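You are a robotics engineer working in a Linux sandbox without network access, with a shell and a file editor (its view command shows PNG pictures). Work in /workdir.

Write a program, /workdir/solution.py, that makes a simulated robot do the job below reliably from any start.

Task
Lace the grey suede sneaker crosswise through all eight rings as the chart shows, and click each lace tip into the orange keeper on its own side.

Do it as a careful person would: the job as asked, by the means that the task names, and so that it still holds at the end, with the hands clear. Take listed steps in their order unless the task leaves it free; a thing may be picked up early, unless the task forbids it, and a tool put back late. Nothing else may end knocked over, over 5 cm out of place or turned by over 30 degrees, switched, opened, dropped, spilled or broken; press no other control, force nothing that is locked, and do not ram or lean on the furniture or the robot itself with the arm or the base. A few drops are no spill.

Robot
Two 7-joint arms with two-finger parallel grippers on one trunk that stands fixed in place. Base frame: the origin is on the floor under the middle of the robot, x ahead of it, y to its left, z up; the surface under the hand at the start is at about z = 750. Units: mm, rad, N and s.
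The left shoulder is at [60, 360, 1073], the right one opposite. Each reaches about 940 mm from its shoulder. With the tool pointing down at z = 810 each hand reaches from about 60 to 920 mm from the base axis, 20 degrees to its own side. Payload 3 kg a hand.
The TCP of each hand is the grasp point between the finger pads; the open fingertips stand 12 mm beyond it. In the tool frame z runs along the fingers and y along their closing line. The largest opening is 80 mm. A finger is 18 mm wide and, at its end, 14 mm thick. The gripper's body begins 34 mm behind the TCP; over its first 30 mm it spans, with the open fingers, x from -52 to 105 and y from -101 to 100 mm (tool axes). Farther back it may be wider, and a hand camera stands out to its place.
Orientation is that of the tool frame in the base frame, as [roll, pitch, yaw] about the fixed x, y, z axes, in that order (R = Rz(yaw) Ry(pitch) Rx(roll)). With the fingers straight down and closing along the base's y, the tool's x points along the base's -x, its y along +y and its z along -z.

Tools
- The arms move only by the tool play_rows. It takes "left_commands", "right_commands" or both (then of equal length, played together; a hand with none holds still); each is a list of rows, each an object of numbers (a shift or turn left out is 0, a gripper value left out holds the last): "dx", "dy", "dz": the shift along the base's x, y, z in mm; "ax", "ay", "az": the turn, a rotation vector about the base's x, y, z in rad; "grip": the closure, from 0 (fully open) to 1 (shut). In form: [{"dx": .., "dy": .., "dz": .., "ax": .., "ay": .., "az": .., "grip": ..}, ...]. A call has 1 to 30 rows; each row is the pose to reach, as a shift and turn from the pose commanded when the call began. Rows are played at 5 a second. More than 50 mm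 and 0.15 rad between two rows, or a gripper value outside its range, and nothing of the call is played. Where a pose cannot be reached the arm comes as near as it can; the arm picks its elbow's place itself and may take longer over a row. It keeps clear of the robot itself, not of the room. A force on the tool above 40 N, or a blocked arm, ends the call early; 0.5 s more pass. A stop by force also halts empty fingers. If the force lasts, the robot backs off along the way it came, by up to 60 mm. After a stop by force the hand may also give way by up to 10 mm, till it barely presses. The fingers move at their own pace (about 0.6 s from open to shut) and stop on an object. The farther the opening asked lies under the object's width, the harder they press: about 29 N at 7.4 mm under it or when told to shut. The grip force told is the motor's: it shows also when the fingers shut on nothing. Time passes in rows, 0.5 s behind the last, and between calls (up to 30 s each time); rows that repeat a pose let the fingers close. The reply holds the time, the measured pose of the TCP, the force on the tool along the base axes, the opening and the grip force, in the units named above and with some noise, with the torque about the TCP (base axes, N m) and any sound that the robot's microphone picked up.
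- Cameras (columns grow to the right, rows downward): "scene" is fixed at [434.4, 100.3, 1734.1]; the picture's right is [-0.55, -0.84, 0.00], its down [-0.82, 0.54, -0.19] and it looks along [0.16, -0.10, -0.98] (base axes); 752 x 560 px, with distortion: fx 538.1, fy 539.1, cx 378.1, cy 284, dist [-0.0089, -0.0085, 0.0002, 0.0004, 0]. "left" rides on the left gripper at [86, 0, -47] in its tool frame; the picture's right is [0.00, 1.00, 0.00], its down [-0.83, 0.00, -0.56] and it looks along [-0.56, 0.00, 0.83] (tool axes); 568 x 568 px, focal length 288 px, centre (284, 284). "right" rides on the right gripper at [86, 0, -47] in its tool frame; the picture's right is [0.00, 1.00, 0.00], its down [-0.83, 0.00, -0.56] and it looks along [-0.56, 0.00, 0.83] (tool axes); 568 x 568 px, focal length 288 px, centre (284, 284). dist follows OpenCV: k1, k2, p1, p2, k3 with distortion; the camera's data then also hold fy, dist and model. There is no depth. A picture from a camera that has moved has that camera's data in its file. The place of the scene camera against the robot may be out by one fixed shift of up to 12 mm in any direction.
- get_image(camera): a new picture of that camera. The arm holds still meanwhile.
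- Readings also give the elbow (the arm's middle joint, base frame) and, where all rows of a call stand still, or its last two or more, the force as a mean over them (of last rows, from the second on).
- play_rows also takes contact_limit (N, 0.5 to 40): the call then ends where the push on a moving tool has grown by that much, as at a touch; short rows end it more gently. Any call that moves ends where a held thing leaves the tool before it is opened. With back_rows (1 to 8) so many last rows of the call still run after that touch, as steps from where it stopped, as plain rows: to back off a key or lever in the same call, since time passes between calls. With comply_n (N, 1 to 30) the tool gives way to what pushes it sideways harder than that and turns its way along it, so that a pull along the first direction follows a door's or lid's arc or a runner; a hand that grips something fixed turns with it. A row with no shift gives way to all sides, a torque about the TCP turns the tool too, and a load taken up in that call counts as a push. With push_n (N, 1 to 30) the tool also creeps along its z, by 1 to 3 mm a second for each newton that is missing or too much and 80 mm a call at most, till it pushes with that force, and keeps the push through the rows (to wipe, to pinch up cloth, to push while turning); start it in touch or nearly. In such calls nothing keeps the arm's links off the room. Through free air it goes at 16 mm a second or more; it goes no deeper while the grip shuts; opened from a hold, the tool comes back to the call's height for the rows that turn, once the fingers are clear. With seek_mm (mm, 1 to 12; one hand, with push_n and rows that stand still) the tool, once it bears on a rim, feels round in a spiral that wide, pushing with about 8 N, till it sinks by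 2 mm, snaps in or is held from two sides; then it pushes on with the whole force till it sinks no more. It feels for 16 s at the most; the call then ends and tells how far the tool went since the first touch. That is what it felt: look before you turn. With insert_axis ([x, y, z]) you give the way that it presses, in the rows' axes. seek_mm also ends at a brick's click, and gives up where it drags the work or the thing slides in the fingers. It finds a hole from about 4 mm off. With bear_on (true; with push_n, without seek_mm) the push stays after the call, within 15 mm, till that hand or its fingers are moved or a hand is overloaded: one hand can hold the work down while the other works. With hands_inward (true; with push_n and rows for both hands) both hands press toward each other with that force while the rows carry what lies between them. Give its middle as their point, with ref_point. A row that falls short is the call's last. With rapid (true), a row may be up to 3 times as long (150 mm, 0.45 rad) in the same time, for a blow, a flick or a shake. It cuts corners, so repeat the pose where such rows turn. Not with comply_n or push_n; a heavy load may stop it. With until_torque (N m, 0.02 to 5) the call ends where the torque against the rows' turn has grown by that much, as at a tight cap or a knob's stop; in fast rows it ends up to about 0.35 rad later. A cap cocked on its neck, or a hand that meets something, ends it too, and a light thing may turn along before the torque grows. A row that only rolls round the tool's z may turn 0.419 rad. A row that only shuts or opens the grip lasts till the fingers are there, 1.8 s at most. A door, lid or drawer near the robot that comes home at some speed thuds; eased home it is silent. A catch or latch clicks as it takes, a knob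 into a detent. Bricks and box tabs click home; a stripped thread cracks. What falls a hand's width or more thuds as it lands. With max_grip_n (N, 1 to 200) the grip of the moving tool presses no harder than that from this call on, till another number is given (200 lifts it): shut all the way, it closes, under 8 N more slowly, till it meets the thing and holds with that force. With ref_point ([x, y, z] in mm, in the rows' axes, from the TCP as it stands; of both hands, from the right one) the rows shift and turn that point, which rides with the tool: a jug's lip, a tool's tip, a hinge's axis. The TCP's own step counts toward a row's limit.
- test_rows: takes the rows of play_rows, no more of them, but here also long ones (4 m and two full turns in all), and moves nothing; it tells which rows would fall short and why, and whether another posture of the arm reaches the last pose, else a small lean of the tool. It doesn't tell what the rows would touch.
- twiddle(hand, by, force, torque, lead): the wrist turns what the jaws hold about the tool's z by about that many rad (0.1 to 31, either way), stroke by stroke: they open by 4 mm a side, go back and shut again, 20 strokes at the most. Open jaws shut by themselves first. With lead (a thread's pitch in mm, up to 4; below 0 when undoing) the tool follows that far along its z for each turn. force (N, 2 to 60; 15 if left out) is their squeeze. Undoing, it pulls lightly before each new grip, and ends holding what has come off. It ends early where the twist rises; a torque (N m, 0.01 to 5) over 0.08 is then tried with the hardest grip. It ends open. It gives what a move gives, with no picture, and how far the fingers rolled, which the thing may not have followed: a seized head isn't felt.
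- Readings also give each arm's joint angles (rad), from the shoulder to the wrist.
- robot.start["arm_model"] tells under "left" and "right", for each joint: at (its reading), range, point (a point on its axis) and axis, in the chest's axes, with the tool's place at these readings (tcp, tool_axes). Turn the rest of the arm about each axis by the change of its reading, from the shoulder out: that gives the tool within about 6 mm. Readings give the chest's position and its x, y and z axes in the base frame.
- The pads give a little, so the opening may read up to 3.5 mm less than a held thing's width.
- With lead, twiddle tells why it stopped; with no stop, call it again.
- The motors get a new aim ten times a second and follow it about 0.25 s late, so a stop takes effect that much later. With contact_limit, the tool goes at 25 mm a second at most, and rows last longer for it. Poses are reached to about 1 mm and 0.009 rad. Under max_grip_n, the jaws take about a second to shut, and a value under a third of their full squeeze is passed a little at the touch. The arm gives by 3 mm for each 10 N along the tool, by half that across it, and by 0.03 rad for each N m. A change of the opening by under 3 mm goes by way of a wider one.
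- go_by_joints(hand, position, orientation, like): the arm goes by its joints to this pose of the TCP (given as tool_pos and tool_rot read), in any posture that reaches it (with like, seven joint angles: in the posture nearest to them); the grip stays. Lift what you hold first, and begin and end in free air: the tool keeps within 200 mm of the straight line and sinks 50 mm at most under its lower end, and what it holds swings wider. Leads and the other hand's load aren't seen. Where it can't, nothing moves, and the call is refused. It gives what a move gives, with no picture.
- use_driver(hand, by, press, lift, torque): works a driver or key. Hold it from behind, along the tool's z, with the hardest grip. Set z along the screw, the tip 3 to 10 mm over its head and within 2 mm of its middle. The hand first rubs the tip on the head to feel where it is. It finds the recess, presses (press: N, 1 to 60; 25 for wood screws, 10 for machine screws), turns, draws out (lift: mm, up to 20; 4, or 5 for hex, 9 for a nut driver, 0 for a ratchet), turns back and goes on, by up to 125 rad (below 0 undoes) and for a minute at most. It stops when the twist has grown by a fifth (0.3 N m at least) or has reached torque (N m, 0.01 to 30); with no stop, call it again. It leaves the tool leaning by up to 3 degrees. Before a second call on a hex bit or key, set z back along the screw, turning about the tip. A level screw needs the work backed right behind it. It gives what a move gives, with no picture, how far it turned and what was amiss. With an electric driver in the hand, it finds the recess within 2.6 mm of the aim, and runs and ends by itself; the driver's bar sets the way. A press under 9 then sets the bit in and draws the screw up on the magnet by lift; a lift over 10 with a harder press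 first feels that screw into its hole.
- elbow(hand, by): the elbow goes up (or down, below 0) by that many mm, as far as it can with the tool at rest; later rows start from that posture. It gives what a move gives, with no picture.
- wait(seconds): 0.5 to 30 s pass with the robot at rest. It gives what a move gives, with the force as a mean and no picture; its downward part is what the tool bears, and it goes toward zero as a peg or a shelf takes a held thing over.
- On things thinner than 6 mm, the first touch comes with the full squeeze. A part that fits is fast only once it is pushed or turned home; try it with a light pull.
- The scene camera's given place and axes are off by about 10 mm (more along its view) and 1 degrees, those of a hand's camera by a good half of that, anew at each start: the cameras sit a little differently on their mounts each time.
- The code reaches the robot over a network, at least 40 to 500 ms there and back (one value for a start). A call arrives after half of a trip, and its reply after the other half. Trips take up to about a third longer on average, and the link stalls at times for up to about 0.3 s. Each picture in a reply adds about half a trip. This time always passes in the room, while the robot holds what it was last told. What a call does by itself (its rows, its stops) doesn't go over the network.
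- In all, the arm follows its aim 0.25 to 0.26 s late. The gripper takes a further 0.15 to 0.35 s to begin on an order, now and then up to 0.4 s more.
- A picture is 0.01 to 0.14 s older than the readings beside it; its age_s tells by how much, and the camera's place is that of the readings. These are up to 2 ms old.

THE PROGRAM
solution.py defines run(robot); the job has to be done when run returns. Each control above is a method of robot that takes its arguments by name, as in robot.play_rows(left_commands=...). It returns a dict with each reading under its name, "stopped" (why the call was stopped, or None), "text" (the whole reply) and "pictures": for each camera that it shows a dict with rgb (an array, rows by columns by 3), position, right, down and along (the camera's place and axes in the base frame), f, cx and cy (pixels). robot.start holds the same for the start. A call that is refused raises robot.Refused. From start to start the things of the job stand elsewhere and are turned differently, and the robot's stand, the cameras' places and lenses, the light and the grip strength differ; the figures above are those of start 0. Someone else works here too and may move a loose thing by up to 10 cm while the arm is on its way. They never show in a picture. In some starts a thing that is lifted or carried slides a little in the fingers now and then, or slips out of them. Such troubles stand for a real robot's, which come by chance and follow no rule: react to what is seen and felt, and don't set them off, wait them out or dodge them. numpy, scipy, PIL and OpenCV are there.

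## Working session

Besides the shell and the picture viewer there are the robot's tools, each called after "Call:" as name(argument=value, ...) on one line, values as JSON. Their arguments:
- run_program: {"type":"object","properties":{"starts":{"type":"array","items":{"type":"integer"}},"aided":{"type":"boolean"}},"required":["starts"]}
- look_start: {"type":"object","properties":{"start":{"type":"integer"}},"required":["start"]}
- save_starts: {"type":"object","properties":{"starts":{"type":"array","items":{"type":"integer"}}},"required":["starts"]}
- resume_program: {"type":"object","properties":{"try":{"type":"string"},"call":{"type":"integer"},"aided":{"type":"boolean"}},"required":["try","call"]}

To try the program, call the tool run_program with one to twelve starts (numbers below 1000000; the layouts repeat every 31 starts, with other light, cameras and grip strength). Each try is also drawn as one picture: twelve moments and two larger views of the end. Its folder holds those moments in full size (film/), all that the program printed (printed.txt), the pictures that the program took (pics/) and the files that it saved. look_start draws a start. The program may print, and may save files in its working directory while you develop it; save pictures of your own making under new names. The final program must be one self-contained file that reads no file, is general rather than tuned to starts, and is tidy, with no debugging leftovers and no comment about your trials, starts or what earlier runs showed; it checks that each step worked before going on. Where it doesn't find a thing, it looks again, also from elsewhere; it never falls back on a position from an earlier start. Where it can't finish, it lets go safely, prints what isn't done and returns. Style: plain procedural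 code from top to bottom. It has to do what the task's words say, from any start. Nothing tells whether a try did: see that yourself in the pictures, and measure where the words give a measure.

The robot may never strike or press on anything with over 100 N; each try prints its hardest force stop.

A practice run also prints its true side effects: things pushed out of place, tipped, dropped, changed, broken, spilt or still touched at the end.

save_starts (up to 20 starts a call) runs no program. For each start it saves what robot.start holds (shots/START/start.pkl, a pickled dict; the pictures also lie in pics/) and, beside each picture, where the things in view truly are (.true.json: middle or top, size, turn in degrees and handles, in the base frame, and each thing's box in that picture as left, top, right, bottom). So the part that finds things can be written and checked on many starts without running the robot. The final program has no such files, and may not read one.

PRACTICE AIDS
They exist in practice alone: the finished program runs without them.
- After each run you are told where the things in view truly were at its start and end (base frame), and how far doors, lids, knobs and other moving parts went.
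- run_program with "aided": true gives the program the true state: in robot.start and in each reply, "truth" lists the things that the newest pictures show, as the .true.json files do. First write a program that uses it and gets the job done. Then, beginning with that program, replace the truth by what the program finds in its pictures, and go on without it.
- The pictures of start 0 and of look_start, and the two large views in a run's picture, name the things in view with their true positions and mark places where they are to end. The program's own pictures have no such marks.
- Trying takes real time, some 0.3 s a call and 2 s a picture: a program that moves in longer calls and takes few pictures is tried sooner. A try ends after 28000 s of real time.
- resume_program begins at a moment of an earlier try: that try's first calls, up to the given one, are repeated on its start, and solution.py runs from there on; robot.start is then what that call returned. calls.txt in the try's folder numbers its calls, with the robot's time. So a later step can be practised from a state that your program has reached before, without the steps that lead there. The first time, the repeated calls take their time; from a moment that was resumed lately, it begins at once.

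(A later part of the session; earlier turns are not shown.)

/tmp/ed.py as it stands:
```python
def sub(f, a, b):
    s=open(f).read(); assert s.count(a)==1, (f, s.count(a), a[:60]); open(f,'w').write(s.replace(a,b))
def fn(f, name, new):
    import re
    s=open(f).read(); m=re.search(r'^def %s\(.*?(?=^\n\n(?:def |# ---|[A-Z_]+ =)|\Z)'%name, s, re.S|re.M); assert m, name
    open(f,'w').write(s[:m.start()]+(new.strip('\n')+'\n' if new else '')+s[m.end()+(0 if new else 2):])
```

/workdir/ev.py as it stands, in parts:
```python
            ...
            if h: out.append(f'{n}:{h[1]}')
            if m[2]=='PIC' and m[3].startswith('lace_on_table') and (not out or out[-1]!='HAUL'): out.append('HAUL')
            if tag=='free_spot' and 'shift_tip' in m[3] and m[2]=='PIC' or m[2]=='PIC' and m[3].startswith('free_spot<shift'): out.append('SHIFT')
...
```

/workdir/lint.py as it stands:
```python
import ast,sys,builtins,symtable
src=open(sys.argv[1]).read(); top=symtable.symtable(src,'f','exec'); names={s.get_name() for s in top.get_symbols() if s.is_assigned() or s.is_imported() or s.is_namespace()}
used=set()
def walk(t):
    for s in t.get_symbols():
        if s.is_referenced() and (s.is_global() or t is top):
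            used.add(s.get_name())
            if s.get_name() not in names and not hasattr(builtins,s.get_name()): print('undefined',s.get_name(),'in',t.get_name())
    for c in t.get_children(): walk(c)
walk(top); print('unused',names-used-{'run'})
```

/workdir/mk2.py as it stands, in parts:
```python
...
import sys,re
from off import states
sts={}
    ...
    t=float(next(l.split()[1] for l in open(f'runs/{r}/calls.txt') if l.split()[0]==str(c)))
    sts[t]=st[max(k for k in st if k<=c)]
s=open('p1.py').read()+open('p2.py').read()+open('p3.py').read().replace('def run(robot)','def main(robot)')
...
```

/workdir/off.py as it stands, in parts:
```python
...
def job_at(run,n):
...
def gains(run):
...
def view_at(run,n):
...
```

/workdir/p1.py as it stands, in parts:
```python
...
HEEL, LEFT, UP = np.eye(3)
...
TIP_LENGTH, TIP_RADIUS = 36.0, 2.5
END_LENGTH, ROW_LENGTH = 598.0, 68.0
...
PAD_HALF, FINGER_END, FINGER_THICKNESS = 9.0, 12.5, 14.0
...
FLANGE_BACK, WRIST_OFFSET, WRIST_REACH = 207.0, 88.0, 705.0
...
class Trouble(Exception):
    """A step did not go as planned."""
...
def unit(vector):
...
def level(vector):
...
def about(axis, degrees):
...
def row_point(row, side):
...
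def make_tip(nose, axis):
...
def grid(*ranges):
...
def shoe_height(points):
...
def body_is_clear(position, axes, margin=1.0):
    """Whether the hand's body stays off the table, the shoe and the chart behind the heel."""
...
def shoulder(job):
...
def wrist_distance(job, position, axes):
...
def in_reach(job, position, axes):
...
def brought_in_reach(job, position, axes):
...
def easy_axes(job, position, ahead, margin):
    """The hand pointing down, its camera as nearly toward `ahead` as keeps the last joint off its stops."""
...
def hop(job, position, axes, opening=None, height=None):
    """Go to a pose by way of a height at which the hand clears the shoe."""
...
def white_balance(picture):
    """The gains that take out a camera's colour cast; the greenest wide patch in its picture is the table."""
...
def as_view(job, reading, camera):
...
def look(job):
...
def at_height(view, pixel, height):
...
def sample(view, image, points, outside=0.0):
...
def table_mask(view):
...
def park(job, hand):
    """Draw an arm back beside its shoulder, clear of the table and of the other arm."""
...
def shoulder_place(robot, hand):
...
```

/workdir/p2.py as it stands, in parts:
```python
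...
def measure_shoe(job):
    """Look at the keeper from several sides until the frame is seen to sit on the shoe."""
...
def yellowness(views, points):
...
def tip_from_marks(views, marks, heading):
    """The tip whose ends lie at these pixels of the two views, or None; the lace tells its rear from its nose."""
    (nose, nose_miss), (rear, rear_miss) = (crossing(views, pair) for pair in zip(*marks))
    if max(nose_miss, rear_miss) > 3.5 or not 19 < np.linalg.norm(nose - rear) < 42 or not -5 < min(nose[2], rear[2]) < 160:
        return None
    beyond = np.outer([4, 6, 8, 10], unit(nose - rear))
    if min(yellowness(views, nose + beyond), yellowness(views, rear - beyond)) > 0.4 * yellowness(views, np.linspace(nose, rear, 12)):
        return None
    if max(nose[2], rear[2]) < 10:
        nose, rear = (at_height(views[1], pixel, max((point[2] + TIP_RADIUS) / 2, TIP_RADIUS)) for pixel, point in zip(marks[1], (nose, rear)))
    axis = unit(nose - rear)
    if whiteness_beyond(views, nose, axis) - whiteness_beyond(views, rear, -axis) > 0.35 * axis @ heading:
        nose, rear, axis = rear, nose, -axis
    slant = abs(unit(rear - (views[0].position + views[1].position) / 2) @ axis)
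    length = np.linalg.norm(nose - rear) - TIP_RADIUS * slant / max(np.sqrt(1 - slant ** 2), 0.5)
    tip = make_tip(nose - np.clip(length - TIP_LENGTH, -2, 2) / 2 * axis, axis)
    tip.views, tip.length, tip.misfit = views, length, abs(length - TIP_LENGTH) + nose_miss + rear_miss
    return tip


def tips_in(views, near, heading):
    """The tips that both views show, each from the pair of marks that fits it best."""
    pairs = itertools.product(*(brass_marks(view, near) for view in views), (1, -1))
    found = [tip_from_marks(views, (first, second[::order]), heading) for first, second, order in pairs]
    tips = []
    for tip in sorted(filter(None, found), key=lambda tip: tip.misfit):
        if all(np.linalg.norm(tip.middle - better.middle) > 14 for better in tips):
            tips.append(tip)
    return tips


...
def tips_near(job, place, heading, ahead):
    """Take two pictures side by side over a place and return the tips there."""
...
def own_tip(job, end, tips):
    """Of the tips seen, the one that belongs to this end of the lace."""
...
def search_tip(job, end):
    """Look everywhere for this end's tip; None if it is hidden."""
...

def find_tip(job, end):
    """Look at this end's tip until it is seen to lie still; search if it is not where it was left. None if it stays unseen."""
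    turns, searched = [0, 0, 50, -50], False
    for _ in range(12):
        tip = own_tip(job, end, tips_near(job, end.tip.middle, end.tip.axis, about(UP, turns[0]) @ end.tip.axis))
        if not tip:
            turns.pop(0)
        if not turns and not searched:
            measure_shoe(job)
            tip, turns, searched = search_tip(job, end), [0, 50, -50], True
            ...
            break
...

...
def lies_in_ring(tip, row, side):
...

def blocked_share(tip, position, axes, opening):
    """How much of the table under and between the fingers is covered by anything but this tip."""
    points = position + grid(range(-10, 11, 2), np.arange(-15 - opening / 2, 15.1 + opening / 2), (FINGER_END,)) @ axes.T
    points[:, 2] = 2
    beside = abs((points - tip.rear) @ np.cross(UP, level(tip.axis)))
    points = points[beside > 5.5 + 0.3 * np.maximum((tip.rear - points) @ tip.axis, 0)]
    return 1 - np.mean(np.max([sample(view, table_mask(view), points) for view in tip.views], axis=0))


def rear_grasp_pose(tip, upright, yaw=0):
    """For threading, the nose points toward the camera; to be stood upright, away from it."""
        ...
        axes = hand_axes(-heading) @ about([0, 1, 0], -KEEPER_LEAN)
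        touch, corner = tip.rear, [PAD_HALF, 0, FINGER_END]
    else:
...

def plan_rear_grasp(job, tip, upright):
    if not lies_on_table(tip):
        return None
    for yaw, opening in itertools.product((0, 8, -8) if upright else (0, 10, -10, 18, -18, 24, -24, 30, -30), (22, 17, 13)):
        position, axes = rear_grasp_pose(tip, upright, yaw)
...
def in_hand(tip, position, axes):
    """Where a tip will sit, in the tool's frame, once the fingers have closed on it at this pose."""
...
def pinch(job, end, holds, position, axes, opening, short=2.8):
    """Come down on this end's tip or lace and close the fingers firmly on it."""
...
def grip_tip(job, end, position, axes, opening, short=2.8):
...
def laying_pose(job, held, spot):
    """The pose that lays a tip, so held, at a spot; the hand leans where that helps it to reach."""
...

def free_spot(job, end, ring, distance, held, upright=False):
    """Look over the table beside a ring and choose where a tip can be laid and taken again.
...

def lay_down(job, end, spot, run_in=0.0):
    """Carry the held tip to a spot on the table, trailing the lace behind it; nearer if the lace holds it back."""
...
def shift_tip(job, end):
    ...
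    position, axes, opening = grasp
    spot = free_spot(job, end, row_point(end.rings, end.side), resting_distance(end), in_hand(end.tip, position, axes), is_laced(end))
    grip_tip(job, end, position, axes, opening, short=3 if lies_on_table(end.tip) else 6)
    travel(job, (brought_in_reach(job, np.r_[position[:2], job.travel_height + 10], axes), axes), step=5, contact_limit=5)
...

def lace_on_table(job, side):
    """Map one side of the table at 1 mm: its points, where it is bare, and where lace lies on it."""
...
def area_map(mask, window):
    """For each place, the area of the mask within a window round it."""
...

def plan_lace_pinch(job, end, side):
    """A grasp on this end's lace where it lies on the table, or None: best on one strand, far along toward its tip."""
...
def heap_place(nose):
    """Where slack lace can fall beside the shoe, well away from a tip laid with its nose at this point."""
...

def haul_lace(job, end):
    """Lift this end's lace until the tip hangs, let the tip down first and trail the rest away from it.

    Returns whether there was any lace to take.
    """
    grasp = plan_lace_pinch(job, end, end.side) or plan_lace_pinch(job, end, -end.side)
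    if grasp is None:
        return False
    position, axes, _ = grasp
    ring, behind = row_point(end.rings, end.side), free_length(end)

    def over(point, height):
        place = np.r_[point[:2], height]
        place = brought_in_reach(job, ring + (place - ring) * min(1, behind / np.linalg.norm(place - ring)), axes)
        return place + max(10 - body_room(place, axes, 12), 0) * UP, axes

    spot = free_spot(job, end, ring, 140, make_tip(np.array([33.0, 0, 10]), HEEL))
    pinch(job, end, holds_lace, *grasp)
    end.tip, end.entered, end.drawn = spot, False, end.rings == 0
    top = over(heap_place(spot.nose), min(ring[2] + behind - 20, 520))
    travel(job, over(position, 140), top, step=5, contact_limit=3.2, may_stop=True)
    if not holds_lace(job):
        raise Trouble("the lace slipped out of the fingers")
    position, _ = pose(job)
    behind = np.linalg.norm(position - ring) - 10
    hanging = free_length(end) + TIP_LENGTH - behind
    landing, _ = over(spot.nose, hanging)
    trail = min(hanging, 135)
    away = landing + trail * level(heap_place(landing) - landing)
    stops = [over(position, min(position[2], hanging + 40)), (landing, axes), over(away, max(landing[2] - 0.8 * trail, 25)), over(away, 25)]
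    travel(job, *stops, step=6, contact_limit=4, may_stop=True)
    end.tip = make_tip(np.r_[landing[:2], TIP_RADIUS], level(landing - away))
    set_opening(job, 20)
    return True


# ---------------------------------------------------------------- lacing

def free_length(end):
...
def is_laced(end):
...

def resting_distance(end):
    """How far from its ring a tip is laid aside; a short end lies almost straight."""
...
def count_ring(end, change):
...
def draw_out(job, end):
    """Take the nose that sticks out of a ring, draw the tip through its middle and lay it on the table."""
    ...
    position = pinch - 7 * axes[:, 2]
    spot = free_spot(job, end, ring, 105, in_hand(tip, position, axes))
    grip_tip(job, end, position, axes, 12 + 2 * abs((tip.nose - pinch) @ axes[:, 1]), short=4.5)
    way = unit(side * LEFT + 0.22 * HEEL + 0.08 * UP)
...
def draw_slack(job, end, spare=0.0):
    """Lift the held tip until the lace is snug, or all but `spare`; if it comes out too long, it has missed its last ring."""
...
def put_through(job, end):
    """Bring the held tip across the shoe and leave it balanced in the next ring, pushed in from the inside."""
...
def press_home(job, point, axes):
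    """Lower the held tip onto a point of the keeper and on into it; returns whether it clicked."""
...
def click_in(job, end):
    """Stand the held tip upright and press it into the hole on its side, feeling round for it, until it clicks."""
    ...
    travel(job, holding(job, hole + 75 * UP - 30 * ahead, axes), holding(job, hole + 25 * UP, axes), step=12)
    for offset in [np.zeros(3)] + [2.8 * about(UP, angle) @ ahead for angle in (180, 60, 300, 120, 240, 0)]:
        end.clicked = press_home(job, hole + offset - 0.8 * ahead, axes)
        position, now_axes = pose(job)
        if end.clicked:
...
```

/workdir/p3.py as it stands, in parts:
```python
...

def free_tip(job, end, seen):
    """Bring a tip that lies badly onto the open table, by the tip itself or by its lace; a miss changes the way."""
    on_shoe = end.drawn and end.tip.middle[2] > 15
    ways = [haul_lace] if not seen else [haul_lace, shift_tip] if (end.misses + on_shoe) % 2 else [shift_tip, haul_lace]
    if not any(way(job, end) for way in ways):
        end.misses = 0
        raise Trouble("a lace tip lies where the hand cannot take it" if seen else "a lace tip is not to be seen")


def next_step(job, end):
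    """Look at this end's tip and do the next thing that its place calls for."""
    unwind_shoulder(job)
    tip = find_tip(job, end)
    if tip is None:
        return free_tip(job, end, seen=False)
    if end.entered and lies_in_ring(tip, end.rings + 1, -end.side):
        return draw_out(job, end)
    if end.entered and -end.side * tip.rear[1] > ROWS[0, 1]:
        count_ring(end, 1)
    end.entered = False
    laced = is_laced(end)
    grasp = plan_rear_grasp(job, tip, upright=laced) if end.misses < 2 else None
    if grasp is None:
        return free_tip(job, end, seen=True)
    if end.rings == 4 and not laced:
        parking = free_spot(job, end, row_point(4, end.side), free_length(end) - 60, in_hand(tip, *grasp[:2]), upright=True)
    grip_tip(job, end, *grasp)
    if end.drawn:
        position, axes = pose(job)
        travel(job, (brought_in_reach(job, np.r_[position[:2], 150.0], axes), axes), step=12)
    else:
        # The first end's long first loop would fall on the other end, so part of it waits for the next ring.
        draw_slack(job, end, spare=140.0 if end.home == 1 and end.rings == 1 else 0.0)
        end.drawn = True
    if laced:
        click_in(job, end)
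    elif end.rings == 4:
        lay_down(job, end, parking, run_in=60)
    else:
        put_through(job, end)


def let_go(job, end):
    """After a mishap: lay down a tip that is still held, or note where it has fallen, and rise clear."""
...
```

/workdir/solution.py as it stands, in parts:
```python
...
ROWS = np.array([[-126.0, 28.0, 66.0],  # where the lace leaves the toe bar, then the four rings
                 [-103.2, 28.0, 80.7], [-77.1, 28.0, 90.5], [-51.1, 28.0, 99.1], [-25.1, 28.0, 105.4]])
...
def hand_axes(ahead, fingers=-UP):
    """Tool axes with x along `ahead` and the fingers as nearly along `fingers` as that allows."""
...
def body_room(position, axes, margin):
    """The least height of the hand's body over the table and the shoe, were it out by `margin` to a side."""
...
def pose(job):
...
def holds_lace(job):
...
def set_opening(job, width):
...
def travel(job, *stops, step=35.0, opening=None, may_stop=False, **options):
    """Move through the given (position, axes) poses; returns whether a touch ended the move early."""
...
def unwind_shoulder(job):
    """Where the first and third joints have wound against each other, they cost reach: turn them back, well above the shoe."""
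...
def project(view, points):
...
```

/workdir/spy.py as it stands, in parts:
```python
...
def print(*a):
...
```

View /tmp/m.png

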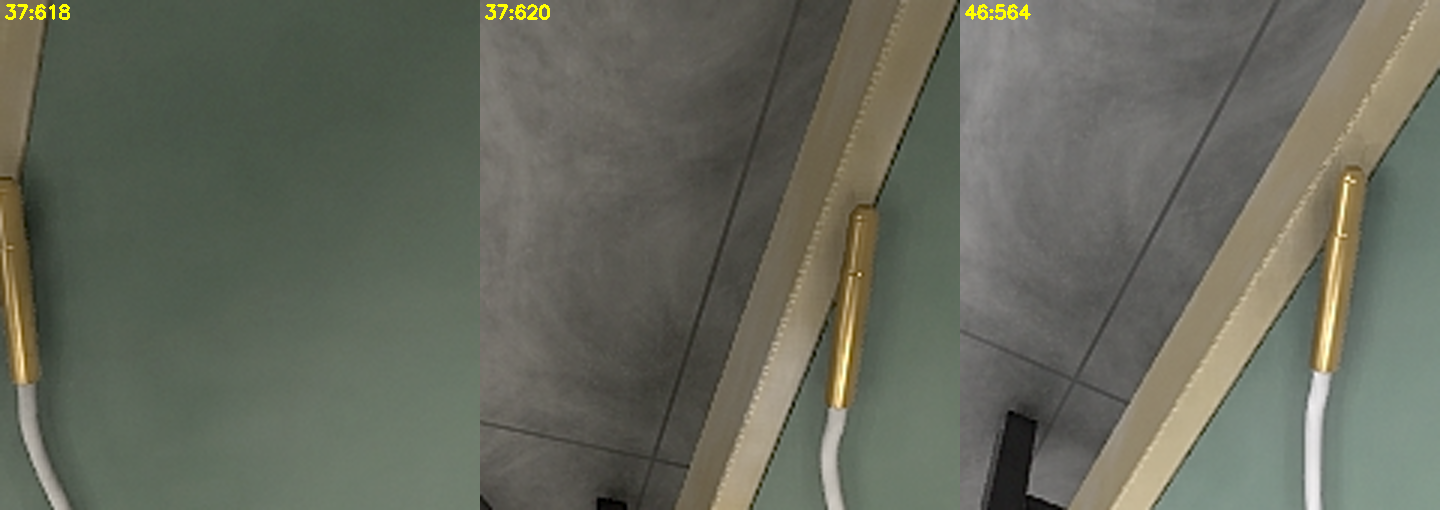

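```bash
cd /workdir && cat > /tmp/e3.py <<'E'
import sys; sys.path.insert(0,'/tmp')
from ed import *
sub('p2.py','''    beyond = np.outer([4, 6, 8, 10], unit(nose - rear))
    if min(yellowness(views, nose + beyond), yellowness(views, rear - beyond)) > 0.4 * yellowness(views, np.linspace(nose, rear, 12)):
        return None
''','''    line, beyond = np.linspace(nose, rear, 14)[1:-1], np.outer([4, 6, 8, 10], unit(nose - rear))
    beside, yellow = 6 * level(np.cross(nose - rear, UP)), yellowness(views, line)
    runs_on = min(yellowness(views, nose + beyond), yellowness(views, rear - beyond)) > 0.4 * yellow
    if yellow < 0.34 or runs_on or max(yellowness(views, line + beside), yellowness(views, line - beside)) > 0.65 * yellow:
        return None
''')
sub('p2.py','''        if all(np.linalg.norm(tip.middle - better.middle) > 14 for better in tips):''','''        if tip.misfit < 14 and all(np.linalg.norm(tip.middle - better.middle) > 14 for better in tips):''')

fn('p2.py','find_tip','''def straightened(end, tip):
    """Where a tip comes to rest once its springy lace has pushed it as far from the ring as it goes."""
    ring = row_point(end.rings, end.side)
    outward = level(tip.nose - ring)
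    return make_tip(ring * [1, 1, 0] + (free_length(end) + 12) * outward + TIP_RADIUS * UP, outward)


def find_tip(job, end):
    """Look at this end's tip until it is seen to lie still; search if it is not where it was left. None if it stays unseen."""
    turns, searched = [0, 0, 50, -50], False
    for _ in range(14):
        guess = straightened(end, end.tip) if is_laced(end) and len(turns) % 2 else end.tip
        ahead = about(UP, turns[0] + 180 * is_laced(end)) @ guess.axis
        tip = own_tip(job, end, tips_near(job, guess.middle, guess.axis, ahead))
        if not tip:
            turns.pop(0)
        if not turns and not searched:
            measure_shoe(job)
            tip, searched = search_tip(job, end), True
        if tip:
            moved = max(np.linalg.norm(tip.nose - end.tip.nose), np.linalg.norm(tip.rear - end.tip.rear))
            end.tip, turns = tip, [turns[0] if turns else 0, 0, 50, -50]
            if moved < 2.5:
                return tip
        if not turns:
            break
    return None
''')

fn('p2.py','blocked_share','''def blocked_share(tip, position, axes, opening):
    """How much of the table under and between the fingers is covered by anything but this tip."""
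    points = position + grid(range(-10, 11, 2), np.arange(-15 - opening / 2, 15.1 + opening / 2), (FINGER_END,)) @ axes.T
    points[:, 2] = 2
    beside = abs((points - tip.rear) @ np.cross(UP, level(tip.axis)))
    points = points[beside > 5.5 + 0.3 * np.maximum((tip.rear - points) @ tip.axis, 0)]
    return 1 - np.mean(np.max([sample(view, table_mask(view), points) for view in tip.views], axis=0))
''')
sub('p2.py','''        touch, corner = tip.rear, [PAD_HALF, 0, FINGER_END]''','''        touch, corner = tip.rear + 2.5 * tip.axis, [PAD_HALF, 0, FINGER_END]''')

fn('p2.py','free_spot','''def free_spot(job, end, ring, distance, held, laced=False):
    """Look over the table beside a ring and choose where a tip can be laid and taken again.

    Slack lace pushes a tip on, so there has to be more table and more reach ahead of it.
    """
    side = np.sign(ring[1])
    place = np.array([-75.0, side * (170 if laced else 70 + 0.6 * distance), 200 + 0.25 * distance])
    axes = easy_axes(job, place, (-side if laced else side) * LEFT, 45)
    hop(job, brought_in_reach(job, place, axes), axes)
    view = look(job)
    along, across = np.arange(-420, 241, 2), side * np.arange(0, 461, 2)
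    bare = sample(view, table_mask(view), grid(along, across, (2,))).reshape(len(along), len(across)) > 0.5
    bare, table = (2 * ndimage.distance_transform_edt(np.pad(mask, 1))[1:-1, 1:-1] for mask in (bare, ndimage.binary_closing(bare, iterations=4)))

    def lack(room, point, needed):
        return max(needed - room[int((point[0] + 420) / 2), int(abs(point[1]) / 2)], 0)

    def overreach(tip):
        return max(wrist_distance(job, *rear_grasp_pose(tip, laced)) - WRIST_REACH + 5, 0)

    choices = []
    for away, bearing, bend in grid(range(90, int(max(distance, 200)) + 1, 10), range(-66, 31, 6), range(-45, 46, 15)):
        rear = ring * [1, 1, 0] + away * about(UP, -side * bearing) @ (side * LEFT) + TIP_RADIUS * UP
        heading = about(UP, -side * (bearing + bend)) @ (side * LEFT)
        tip = make_tip(rear + TIP_LENGTH * heading, heading)
        pushed_on = make_tip(tip.nose + np.clip(distance - 100, 10, 45) * heading, heading)
        cost = (lack(bare, tip.rear, 42) ** 2 / 2 + lack(bare, tip.nose, 24) ** 2 + lack(table, pushed_on.nose, 32) ** 2) / 10
        cost += overreach(pushed_on) / 6 + max(90 - np.linalg.norm(tip.middle - job.ends[-end.home].tip.middle), 0) ** 2 / 800
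        if laced:
            at_rest = straightened(SimpleNamespace(rings=4, side=side), tip)
            cost += lack(table, at_rest.nose, 65) ** 2 / 150 + overreach(at_rest) / 10
        if not lack(table, tip.nose, 12):
            choices.append((cost + (abs(away - distance) / 30) ** 1.5 + abs(bearing) / 25 + (bend / 20) ** 2, tip))
    for _, tip in sorted(choices, key=lambda choice: choice[0]):
        poses = [laying_pose(job, held, tip), rear_grasp_pose(tip, laced)]
        if all(in_reach(job, p + 8 * level(p - shoulder(job)), a) and body_is_clear(p, a, margin=12) for p, a in poses):
            return tip
    raise Trouble("there is no free place on the table")
''')
sub('p3.py','in_hand(tip, *grasp[:2]), upright=True)','in_hand(tip, *grasp[:2]), laced=True)')
E
python3 /tmp/e3.py; cat shots/0/pics/000_scene.true.json | head -c 1500; ls shots/0/pics
```

```text
{"time_s": 0.0, "things": [{"name": "white shoelace", "centre": [752.0, 16.0, 757.0], "corners": [[722.0, 100.0, 753.0], [625.0, 57.0, 816.0], [789.0, -80.0, 752.0], [853.0, -14.0, 752.0]], "top_z": 818.0, "box": [280, 165, 353, 283]}, {"name": "brass lace tip", "centre": [714.0, 116.0, 753.0], "size": [5.0, 5.0, 36.0], "yaw": -153.0, "tilt": 90, "foot_top_z": [750.0, 755.0], "box": [275, 257, 287, 274]}, {"name": "white shoelace", "centre": [534.0, -96.0, 757.0], "corners": [[482.0, -23.0, 753.0], [499.0, -196.0, 752.0], [591.0, -183.0, 752.0], [575.0, 31.0, 816.0]], "top_z": 818.0, "box": [358, 235, 484, 329]}, {"name": "brass lace tip", "centre": [474.0, -7.0, 753.0], "size": [5.0, 5.0, 36.0], "yaw": -153.0, "tilt": 90, "foot_top_z": [750.0, 755.0], "box": [401, 328, 413, 347]}, {"name": "grey suede sneaker", "centre": [639.0, -31.0, 812.0], "size": [110.0, 304.0, 125.0], "yaw": -153.0, "tilt": 0, "foot_top_z":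 [750.0, 875.0], "box": [316, 170, 422, 330]}, {"name": "lacing chart", "centre": [812.0, -266.0, 892.0], "size": [420.0, 150.0, 285.0], "yaw": -125.0, "tilt": 0, "foot_top_z": [750.0, 1035.0], "box": [301, -5, 580, 161]}]}000_left.json
000_left.png
000_left.true.json
000_right.json
000_right.png
000_right.true.json
000_scene.json
000_scene.png
000_scene.true.json
```

```bash
cd /workdir && cat > /tmp/e4.py <<'E'
import sys; sys.path.insert(0,'/tmp')
from ed import *
fn('p2.py','straightened','''def straightened(tip, side):
    """Where the tip of a laced end comes to rest, once the springy lace has pushed it as far from the last ring as it goes."""
    ring = row_point(4, side) * [1, 1, 0]
    along, across, _ = (tip.nose - ring) * [1, side, 1]
    outward = about(UP, -side * np.clip(np.degrees(np.arctan2(along, across)), -66, 10)) @ (side * LEFT)
    return make_tip(ring + (END_LENGTH - 4 * ROW_LENGTH + 12) * outward + TIP_RADIUS * UP, outward)
''')
sub('p2.py','straightened(end, end.tip)','straightened(end.tip, end.side)')
sub('p2.py','straightened(SimpleNamespace(rings=4, side=side), tip)','straightened(tip, side)')
E
python3 /tmp/e4.py; cat > /tmp/park.py <<'E'
import sys,pickle; sys.path.insert(0,'/workdir')
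import off
from off import *
from multiprocessing import Pool
def do(s):
    st=pickle.load(open(f'shots/{s}/start.pkl','rb')); th=json.load(open(f'shots/{s}/pics/000_scene.true.json'))['things']
    sh=next(t for t in th if 'sneaker' in t['name']); A=about(UP,sh['yaw']+90)
    job=SimpleNamespace(axes=A,origin=np.r_[sh['centre'][:2],750]+43.5*A[:,0],gains={'scene':white_balance(st['pictures']['scene'])})
    rb=SimpleNamespace(start=st); l,r=(np.linalg.norm((shoulder_place(rb,h)-job.origin)[:2]) for h in('left','right')); job.hand='left' if l<max(815,r) else 'right'; job.shoulder=shoulder_place(rb,job.hand)
    v=as_view(job,st,'scene'); m=ndimage.binary_opening(table_mask(v),iterations=3); lab,n=ndimage.label(m); sz=np.bincount(lab.ravel()); m=(sz[lab]>1500)&m
    hull=cv2.convexHull(np.argwhere(m)[:,::-1].astype(np.int32)); M=np.zeros(m.shape,np.uint8); cv2.fillConvexPoly(M,hull,1)
    sp=off.sample
    off.hop=lambda *a,**k:None; off.look=lambda j:v; off.table_mask,tm=(lambda v:M>0),off.table_mask
    off.sample=lambda view,im,P,outside=0: sp(view,im,P)*(shoe_height(P)<1)
    out=f'{s:2d} {job.hand[0]} yaw{sh["yaw"]:.0f}'
    H=np.array([at_height(v,p,0)[:2] for p in hull[:,0]],np.float32)
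    for side in (1,-1):
        job.ends={side:None,-side:SimpleNamespace(tip=make_tip(np.array([-150.,-side*130,2]),-HEEL))}
        t=off.free_spot(job,SimpleNamespace(home=side),row_point(4,side),266,make_tip(np.array([33.,0,10]),HEEL),True)
        r=(t.nose-row_point(4,side))[:2]; q=straightened(t,side)
        out+=f' | r{np.linalg.norm(r):.0f} b{np.degrees(np.arctan2(r[0],side*r[1])):.0f} h{np.degrees(np.arctan2(t.axis[0],side*t.axis[1])):.0f} edge {cv2.pointPolygonTest(H,tuple(map(float,q.nose[:2])),True):.0f} over {wrist_distance(job,*rear_grasp_pose(q,True))-WRIST_REACH:.0f}'
    off.sample=sp; off.table_mask=tm
    return out
if __name__=='__main__': print('\n'.join(Pool().map(do,range(31))))
E
time python3 /tmp/park.py
```

```text
Traceback (most recent call last):
  File "/tmp/park.py", line 24, in <module>
    if __name__=='__main__': print('\n'.join(Pool().map(do,range(31))))
                                   ~~~~~~~~~^^^^^^^^^^^^^^^^^^^^^^^^^^
TypeError: sequence item 20: expected str instance, NoneType found

real	0m18.764s
user	0m32.035s
sys	0m0.217s
```

```bash
cd /workdir && for s in $(seq 0 30); do grep -L sneaker shots/$s/pics/000_scene.true.json; done; python3 - <<'E'
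s=open('/tmp/park.py').read()
s=s.replace("""th=json.load(open(f'shots/{s}/pics/000_scene.true.json'))['things']""","""th=sum((json.load(open(f))['things'] for f in glob.glob(f'shots/{s}/pics/*.true.json')),[])
    if not any('sneaker' in t['name'] for t in th): return f'{s} -'""")
open('/tmp/park.py','w').write(s)
E
python3 /tmp/park.py
```

```text
shots/20/pics/000_scene.true.json
 0 l yaw-153 | r296 b-30 h-30 edge 178 over -7 | r286 b-18 h-18 edge 29 over -232
 1 l yaw-148 | r296 b-30 h-30 edge 118 over -22 | r245 b-20 h-33 edge -16 over -177
 2 l yaw-122 | r275 b-10 h3 edge 51 over -122 | r205 b-45 h-57 edge -48 over -146
 3 l yaw-125 | r296 b-18 h-18 edge 89 over -49 | r265 b-58 h-45 edge 13 over -247
 4 l yaw-156 | r296 b-30 h-30 edge 225 over -9 | r255 b-26 h-39 edge 10 over -238
 5 l yaw-135 | r295 b-22 h-9 edge 61 over -15 | r235 b-32 h-45 edge 1 over -157
 6 l yaw-118 | r225 b-4 h9 edge 63 over -58 | r285 b-46 h-33 edge 29 over -243
 7 r yaw-129 | r265 b-22 h-9 edge 36 over 19 | r158 b9 h45 edge -104 over -334
 8 r yaw-132 | r292 b-40 h-66 edge 61 over -16 | r285 b-50 h-63 edge 43 over -437
 9 l yaw-127 | r205 b-3 h9 edge 47 over 54 | r285 b-50 h-63 edge 24 over -238
10 l yaw-127 | r295 b-16 h-3 edge 62 over -44 | r226 b-48 h-48 edge -28 over -211
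11 l yaw-119 | r195 b3 h15 edge 45 over -2 | r295 b-44 h-57 edge 38 over -120
12 l yaw-157 | r296 b-42 h-42 edge 144 over -29 | r265 b-14 h-27 edge 16 over -144
13 r yaw-152 | r265 b-40 h-27 edge 65 over 22 | r206 b-18 h-18 edge -43 over -477
14 l yaw-144 | r296 b-18 h-18 edge 103 over -5 | r196 b-30 h-30 edge -55 over -210
15 l yaw-123 | r275 b-10 h3 edge 78 over -77 | r266 b-48 h-48 edge 17 over -238
16 l yaw-122 | r282 b-8 h18 edge 60 over -23 | r286 b-42 h-42 edge 29 over -241
17 l yaw-117 | r275 b-10 h3 edge 67 over -135 | r215 b-50 h-63 edge -41 over -124
18 l yaw-117 | r275 b-10 h3 edge 62 over -25 | r275 b-58 h-45 edge 22 over -243
19 l yaw-157 | r296 b-36 h-36 edge 123 over -9 | r206 b-6 h-6 edge 5 over -256
20 -
21 l yaw-110 | r225 b-4 h9 edge 64 over -2 | r295 b-56 h-69 edge 57 over -173
22 l yaw-133 | r296 b-18 h-18 edge 77 over -80 | r236 b-36 h-36 edge -19 over -235
23 l yaw-125 | r275 b-10 h3 edge 56 over -25 | r226 b-42 h-42 edge -26 over -199
24 l yaw-127 | r295 b-16 h-3 edge 61 over -116 | r266 b-42 h-42 edge 10 over -233
25 r yaw-157 | r252 b-50 h-24 edge 59 over 59 | r226 b-18 h-18 edge -23 over -419
26 l yaw-122 | r295 b-16 h-3 edge 59 over -43 | r255 b-52 h-39 edge 9 over -253
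27 l yaw-120 | r275 b-10 h3 edge 87 over -144 | r285 b-52 h-39 edge 30 over -264
28 l yaw-146 | r296 b-30 h-30 edge 133 over -12 | r265 b-28 h-15 edge 21 over -176
29 l yaw-119 | r172 b6 h30 edge 32 over 16 | r285 b-56 h-69 edge 32 over -226
30 l yaw-137 | r265 b-20 h-33 edge 33 over 0 | r296 b-24 h-24 edge 51 over -233
```

```bash
cd /workdir && cat > /tmp/e5.py <<'E'
import sys; sys.path.insert(0,'/tmp')
from ed import *
s=open('p2.py').read()
a=s.index('def free_spot'); b=s.index('def lay_down')
t=s[a:b].replace('laced=False','upright=False').replace('if laced else','if upright else').replace('tip, laced)','tip, upright)').replace('        if laced:\n','        if distance > 200:\n')
t=t.replace('''    Slack lace pushes a tip on, so there has to be more table and more reach ahead of it.
''','''    Slack lace pushes a tip on, so there has to be more table and more reach ahead of it;
    an end that is laid far out springs straight in time.
''')
open('p2.py','w').write(s[:a]+t+s[b:])
fn('p2.py','lace_on_table','''def views_beside_shoe(job, side):
    place = np.array([-80.0, side * 160, 235.0])
    axes = easy_axes(job, place, side * LEFT, 45)
    views = []
    for shift in ([0, 0, 0], [-45, 40, 0], [-45, -40, 0]):
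        hop(job, brought_in_reach(job, place, axes) + axes @ shift, axes, opening=80)
        views.append(look(job))
    return views
''')
fn('p2.py','plan_lace_pinch','''def distance_to_line(points, start, stop):
    """Distance, as seen from above, of points from the line between two others."""
    offsets, line = (points - start)[..., :2], (stop - start)[:2]
    return np.linalg.norm(offsets - np.clip(offsets @ line / (line @ line), 0, 1)[..., None] * line, axis=-1)


def lace_pinches(job, end, views, side, height):
    """Place, direction and opening of the pinches on this end's lace at one height: best on one strand, far along toward its tip."""
    points = grid(range(-380, 161), side * np.arange(361), (height,)).reshape(-1, 361, 3)
    bare = np.max([sample(view, table_mask(view), points) for view in views], axis=0) > 0.5
    lace = ~bare & (ndimage.distance_transform_edt(ndimage.distance_transform_edt(~bare) < 12) >= 17)
    other = job.ends[-end.home]
    from_ring, from_tip, from_other = (np.linalg.norm(points - point, axis=2) for point in (
        row_point(end.rings, end.side), end.tip.rear, other.tip.middle))
    pieces, _ = ndimage.label(ndimage.binary_dilation(lace, iterations=5))
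    others = ndimage.binary_dilation(lace & np.isin(pieces, pieces[from_other < 20]), iterations=30)
    if is_laced(other) and not other.clicked:
        others |= distance_to_line(points, row_point(4, other.side), straightened(other.tip, other.side).nose) < 25
    merit = from_ring - 0.6 * from_tip - 300 * others + np.minimum(from_other, 80)
    window = grid(range(-52, 53), side * np.arange(-52, 53), (0,)).reshape(105, 105, 3)
    choices = []
    for yaw, opening in itertools.product(range(0, 180, 15), (16, 26, 44, 66) if height < 5 else (26,)):
        along, across, _ = (window @ about(UP, yaw)).transpose(2, 0, 1)
        under_fingers = (abs(along) < 12) & (abs(abs(across) - opening / 2 - 6) < 10)
        front, back = (area_map(lace, (abs(along - edge) < 2) & (abs(across) < opening / 2 - 4)) for edge in (7, -7))
        fits = (np.minimum(front, back) > 8) & (area_map(~bare, under_fingers) < 6) & ~(others & (side != end.side))
        choices += [(merit[i, j] - opening - front[i, j] - back[i, j] - height, points[i, j], yaw, opening)
                    for i, j in 3 * np.argwhere(fits[::3, ::3])]
    return choices


def plan_lace_pinch(job, end, side):
    """A grasp on this end's lace, on the table or in the air on one side of the shoe, or None."""
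    views = views_beside_shoe(job, side)
    choices = [choice for height in range(2, 75, 9) for choice in lace_pinches(job, end, views, side, height)]
    grasps = []
    for _, point, yaw, opening in sorted(choices, key=lambda choice: -choice[0]):
        position = np.r_[point[:2], max(point[2] + 2, FINGER_END - 1)]
        for axes in (hand_axes(way * about(UP, yaw) @ HEEL) for way in (side, -side)):
            new = len(grasps) < 3 and all(np.linalg.norm(position - grasp[0]) > 40 for grasp in grasps)
            if new and in_reach(job, position, axes) and body_is_clear(position, axes, margin=6):
                grasps.append((position, axes, opening))
    return grasps[end.misses // 3 % len(grasps)] if grasps else None
''')
fn('p2.py','haul_lace','''def haul_lace(job, end):
    """Lift this end's lace until the tip hangs and let the tip down first; a long end's slack is trailed away from it.

    Returns whether there was any lace to take.
    """
    grasp = plan_lace_pinch(job, end, end.side) or plan_lace_pinch(job, end, -end.side)
    if grasp is None:
        return False
    position, axes, _ = grasp
    ring, behind, laced = row_point(end.rings, end.side), free_length(end), is_laced(end)

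    def over(point, height):
        height = min(height, ring[2] + 0.95 * behind)
        outward = min(np.linalg.norm((point - ring)[:2]), np.sqrt(max(behind ** 2 - (height - ring[2]) ** 2, 0)))
        place = brought_in_reach(job, np.r_[(ring + outward * level(point - ring))[:2], height], axes)
        return place + max(10 - body_room(place, axes, 12), 0) * UP, axes

    spot = free_spot(job, end, ring, resting_distance(end) if laced else 140, make_tip(np.array([33.0, 0, 10]), HEEL), laced)
    pinch(job, end, holds_lace, *grasp)
    end.tip, end.entered, end.drawn = spot, False, laced or end.rings == 0
    foot = np.array([-70.0, end.side * 110, 0])
    travel(job, over(position, 140), over(foot, min(ring[2] + behind - 20, 520)), step=5, contact_limit=3.2, may_stop=True)
    if not holds_lace(job):
        raise Trouble("the lace slipped out of the fingers")
    bearing = np.arctan2(*np.abs(np.cross(level(position - ring), level(spot.nose - ring))[2:]), 1)
    position, _ = pose(job)
    behind = np.linalg.norm(position - ring) - 10
    hanging = free_length(end) + TIP_LENGTH - behind
    landing, _ = over(spot.nose, hanging)
    trail = 0 if laced else min(hanging, 135)
    away = landing + trail * level(heap_place(landing) - landing)
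    stops = [over(position, min(position[2], hanging + 40)), (landing, axes), over(away, max(landing[2] - 0.8 * trail, 25)), over(away, 25)]
    travel(job, *stops, step=6, contact_limit=4, may_stop=True)
    if not laced:
        end.tip = make_tip(np.r_[landing[:2], TIP_RADIUS], level(landing - away))
    set_opening(job, 20)
    return True
''')
sub('p2.py','''    bearing = np.arctan2(*np.abs(np.cross(level(position - ring), level(spot.nose - ring))[2:]), 1)
''','''    swung = hand_axes(level(spot.nose - ring)) @ hand_axes(level(position - ring)).T @ axes
    if laced and in_reach(job, *over(spot.nose, 200)[:1], swung):
        axes = swung
''')
sub('p2.py','in_reach(job, *over(spot.nose, 200)[:1], swung)','in_reach(job, over(spot.nose, 200)[0], swung)')

# the second end goes straight from its last ring to the keeper
sub('p2.py','''    spot = free_spot(job, end, ring, 105, in_hand(tip, position, axes))
''','''    upright = end.rings == 3 and is_laced(job.ends[-end.home])
    spot = free_spot(job, end, ring, 160 if upright else 105, in_hand(tip, position, axes), upright)
''')
sub('p2.py','''def resting_distance(end):''','''def is_due_for_keeper(job, end):
    return end.rings == 4 and is_laced(job.ends[-end.home])


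def resting_distance(end):''')
sub('p2.py','''turns[0] + 180 * is_laced(end))''','''turns[0] + 180 * is_due_for_keeper(job, end))''')
sub('p2.py','''in_hand(end.tip, position, axes), is_laced(end))
    grip_tip''','''in_hand(end.tip, position, axes), is_due_for_keeper(job, end))
    grip_tip''')
fn('p3.py','next_step','''def next_step(job, end):
    """Look at this end's tip and do the next thing that its place calls for."""
    unwind_shoulder(job)
    tip = find_tip(job, end)
    if tip is None:
        return free_tip(job, end, seen=False)
    if end.entered and lies_in_ring(tip, end.rings + 1, -end.side):
        return draw_out(job, end)
    if end.entered and -end.side * tip.rear[1] > ROWS[0, 1]:
        count_ring(end, 1)
    end.entered = False
    upright = is_due_for_keeper(job, end)
    grasp = plan_rear_grasp(job, tip, upright) if end.misses < 2 else None
    if grasp is None:
        return free_tip(job, end, seen=True)
    if end.rings == 4 and not upright:
        parking = free_spot(job, end, row_point(4, end.side), free_length(end) - 60, in_hand(tip, *grasp[:2]), upright=True)
    grip_tip(job, end, *grasp)
    if end.drawn:
        position, axes = pose(job)
        travel(job, (brought_in_reach(job, np.r_[position[:2], 150.0], axes), axes), step=12)
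    else:
        # The first end's long first loop would fall on the other end, so part of it waits for the next ring.
        draw_slack(job, end, spare=140.0 if end.home == 1 and end.rings == 1 else 0.0)
        end.drawn = True
    if end.rings == 4 and upright:
        click_in(job, end)
    elif end.rings == 4:
        lay_down(job, end, parking, run_in=60)
    elif upright:
        lay_down(job, end, free_spot(job, end, row_point(end.rings, end.side), resting_distance(end), job.held))
    else:
        put_through(job, end)
''')
fn('p3.py','free_tip','''def free_tip(job, end, seen):
    """Bring a tip that lies badly onto the open table, by the tip itself or, after misses, by its lace."""
    on_shoe = end.drawn and end.tip.middle[2] > 15
    ways = [haul_lace] if not seen else [haul_lace, shift_tip] if (end.misses + 2 * on_shoe) % 3 == 2 else [shift_tip, haul_lace]
    if not any(way(job, end) for way in ways):
        end.misses = 0
        raise Trouble("a lace tip lies where the hand cannot take it" if seen else "a lace tip is not to be seen")
''')
sub('p2.py','''    for offset in [np.zeros(3)] + [2.8 * about(UP, angle) @ ahead for angle in (180, 60, 300, 120, 240, 0)]:
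        end.clicked = press_home(job, hole + offset - 0.8 * ahead, axes)
''','''    for along, across in ((0, 0), (2.2, 0), (-2.2, 0), (1, 2.3), (1, -2.3), (-1.3, 2.3), (-1.3, -2.3), (4.4, 0), (-4.4, 0)):
        end.clicked = press_home(job, hole + along * ahead + across * np.cross(UP, ahead), axes)
''')
E
python3 /tmp/e5.py; python3 - <<'E'
s=open('/workdir/mk2.py').read()
s=s.replace("from off import states","from off import states,gains").replace("sts[t]=st[max(k for k in st if k<=c)]","sts[t]=dict(st[max(k for k in st if k<=c)],gains={c:g.tolist() for c,g in gains('runs/'+r).items()})")
open('/workdir/mk2.py','w').write(s)
s=open('/workdir/ev.py').read().replace("startswith('lace_on_table')","startswith(('lace_on_table','views_beside'))"); open('/workdir/ev.py','w').write(s)
E
./mk.sh - && python3 lint.py solution.py
cat > /tmp/l3.py <<'E'
import sys,time; sys.path.insert(0,'/workdir')
import off
from off import *
ims=[]
for a in sys.argv[1:]:
    run,n0,home=a.split(':'); run='runs/'+run
    ns=[int(l.split()[0]) for l in open(run+'/log.txt') if (' PIC lace' in l or ' PIC views_b' in l) and int(l.split()[0])>=int(n0)][:3]
    job=job_at(run,ns[0]); vs=[view_at(run,n) for n in ns]; end=job.ends[int(home)]
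    off.views_beside_shoe=lambda job,side: vs
    im=vs[1].rgb[...,::-1].copy(); t=time.time()
    for k,col in enumerate(((0,0,255),(0,255,255),(255,0,0))):
        end.misses=3*k; g=off.plan_lace_pinch(job,end,end.side)
        if g:
            for sgn in (1,-1):
                q=g[0]+np.array([[a,sgn*b,2] for a,b in((-9,g[2]/2),(9,g[2]/2),(9,g[2]/2+14),(-9,g[2]/2+14))])@g[1].T
                cv2.polylines(im,[project(vs[1],q).astype(np.int32)],True,col)
        print(a,g and (g[0],g[2]),end=' ')
    print('%.1f s'%((time.time()-t)/3)); ims.append(im[0:340,100:440])
ims+=[ims[0]*0]*(-len(ims)%4)
cv2.imwrite('/tmp/m.png',np.vstack([np.hstack(ims[i:i+4]) for i in range(0,len(ims),4)]))
E
python3 /tmp/l3.py 031_start36:762:1 031_start50:771:-1 031_start50:445:-1 031_start49:433:-1 031_start49:480:-1 028_start9:0:1 029_start0:0:-1 030_start25:0:1
```

```text
unused {'restore', 'pickle'}
031_start36:762:1 (array([-35., 117.,  58.]), 26) 031_start36:762:1 (array([-35., 117.,  58.]), 26) 031_start36:762:1 (array([-35., 117.,  58.]), 26) 5.2 s
031_start50:771:-1 (array([-161., -111.,   13.]), 26) 031_start50:771:-1 (array([-128.,  -90.,   31.]), 26) 031_start50:771:-1 (array([-161., -111.,   13.]), 26) 4.7 s
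031_start50:445:-1 (array([-131. ,  108. ,   11.5]), 16) 031_start50:445:-1 (array([-188. ,  192. ,   11.5]), 66) 031_start50:445:-1 (array([-146. ,  147. ,   11.5]), 66) 5.4 s
031_start49:433:-1 (array([-92. , 204. ,  11.5]), 16) 031_start49:433:-1 (array([-77. , 165. ,  11.5]), 26) 031_start49:433:-1 (array([-110. ,  243. ,   11.5]), 16) 5.1 s
031_start49:480:-1 (array([-131. ,  138. ,   11.5]), 16) 031_start49:480:-1 (array([-170. ,  117. ,   11.5]), 16) 031_start49:480:-1 (array([-92. , 150. ,  11.5]), 44) 5.3 s[ WARN:0@78.459] global loadsave.cpp:275 findDecoder imread_('runs/028_start9/pics/000_scene.png'): can't open/read file: check file path/integrity
Traceback (most recent call last):
  File "/tmp/l3.py", line 8, in <module>
    job=job_at(run,ns[0]); vs=[view_at(run,n) for n in ns]; end=job.ends[int(home)]
  File "/workdir/off.py", line 14, in job_at
    job.gains=gains(run)
              ~~~~~^^^^^
  File "/workdir/off.py", line 19, in gains
    return {c:white_balance({'rgb':cv2.imread(f'{run}/pics/000_{c}.png')[:,:,::-1]}) if WB else np.ones(3,np.float32) for c in ('scene','left','right')}
                                   ~~~~~~~~~~~~~~~~~~~~~~~~~~~~~~~~~~~~~^^^^^^^^^^
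TypeError: 'NoneType' object is not subscriptable
```

View /tmp/m.png

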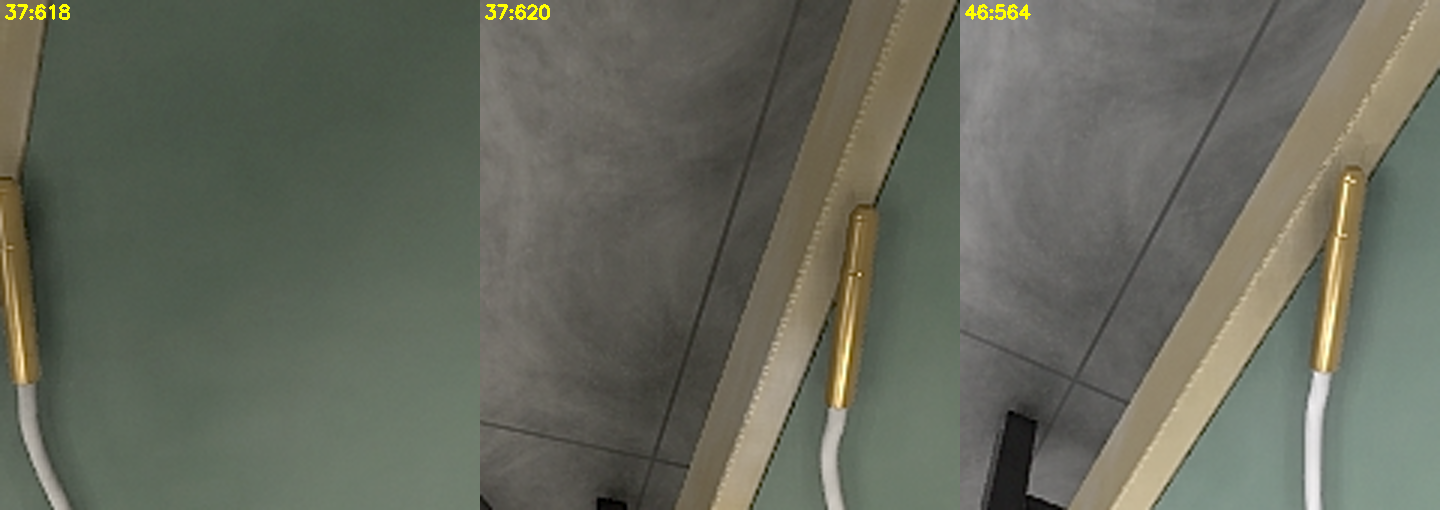

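```bash
cd /workdir && cat > /tmp/e6.py <<'E'
import sys; sys.path.insert(0,'/tmp')
from ed import *
sub('p2.py','''    if is_laced(other) and not other.clicked:
        others |= distance_to_line(points, row_point(4, other.side), straightened(other.tip, other.side).nose) < 25
''','''    barred = others & (side != end.side)
    if is_laced(other) and not other.clicked:
        barred |= distance_to_line(points, row_point(4, other.side), straightened(other.tip, other.side).nose) < 28
''')
sub('p2.py','& ~(others & (side != end.side))','& ~barred')
E
python3 /tmp/e6.py; sed -i "s|for c in ('scene','left','right')}|for c in ('scene','left','right')} if glob.glob(run+'/pics/000_scene.png') else gains('runs/022_'+run.split('_')[1])|" off.py; python3 /tmp/l3.py 031_start36:762:1 031_start50:771:-1 031_start50:445:-1 031_start49:433:-1 031_start49:480:-1 028_start9:0:1 029_start0:0:-1 030_start25:0:1 | sed 's/array//g; s/0.._start//g'
```

```text
36:762:1 (([-35., 117.,  58.]), 26) 36:762:1 (([-35., 117.,  58.]), 26) 36:762:1 (([-35., 117.,  58.]), 26) 5.2 s
50:771:-1 (([-161., -111.,   13.]), 26) 50:771:-1 (([-128.,  -90.,   31.]), 26) 50:771:-1 (([-161., -111.,   13.]), 26) 4.4 s
50:445:-1 (([-131. ,  108. ,   11.5]), 16) 50:445:-1 (([-188. ,  192. ,   11.5]), 66) 50:445:-1 (([-146. ,  147. ,   11.5]), 66) 4.6 s
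49:433:-1 (([-119. ,  228. ,   11.5]), 44) 49:433:-1 (([-110. ,  186. ,   11.5]), 66) 49:433:-1 (([-137. ,  264. ,   11.5]), 66) 4.7 s
49:480:-1 (([-131. ,  138. ,   11.5]), 16) 49:480:-1 (([-170. ,  117. ,   11.5]), 16) 49:480:-1 (([-164. ,  162. ,   11.5]), 66) 4.9 s
9:0:1 (([-95. , 108. ,  11.5]), 16) 9:0:1 (([-35., 111.,  13.]), 26) 9:0:1 (([-95. , 108. ,  11.5]), 16) 5.2 s
0:0:-1 (([  -5. , -153. ,   11.5]), 26) 0:0:-1 (([  25. , -111. ,   11.5]), 26) 0:0:-1 (([ -44., -141.,   13.]), 26) 5.7 s
25:0:1 (([-221.,   81.,   22.]), 26) 25:0:1 (([-194.,   48.,   22.]), 26) 25:0:1 (([-233. ,   36. ,   11.5]), 66) 4.9 s
```

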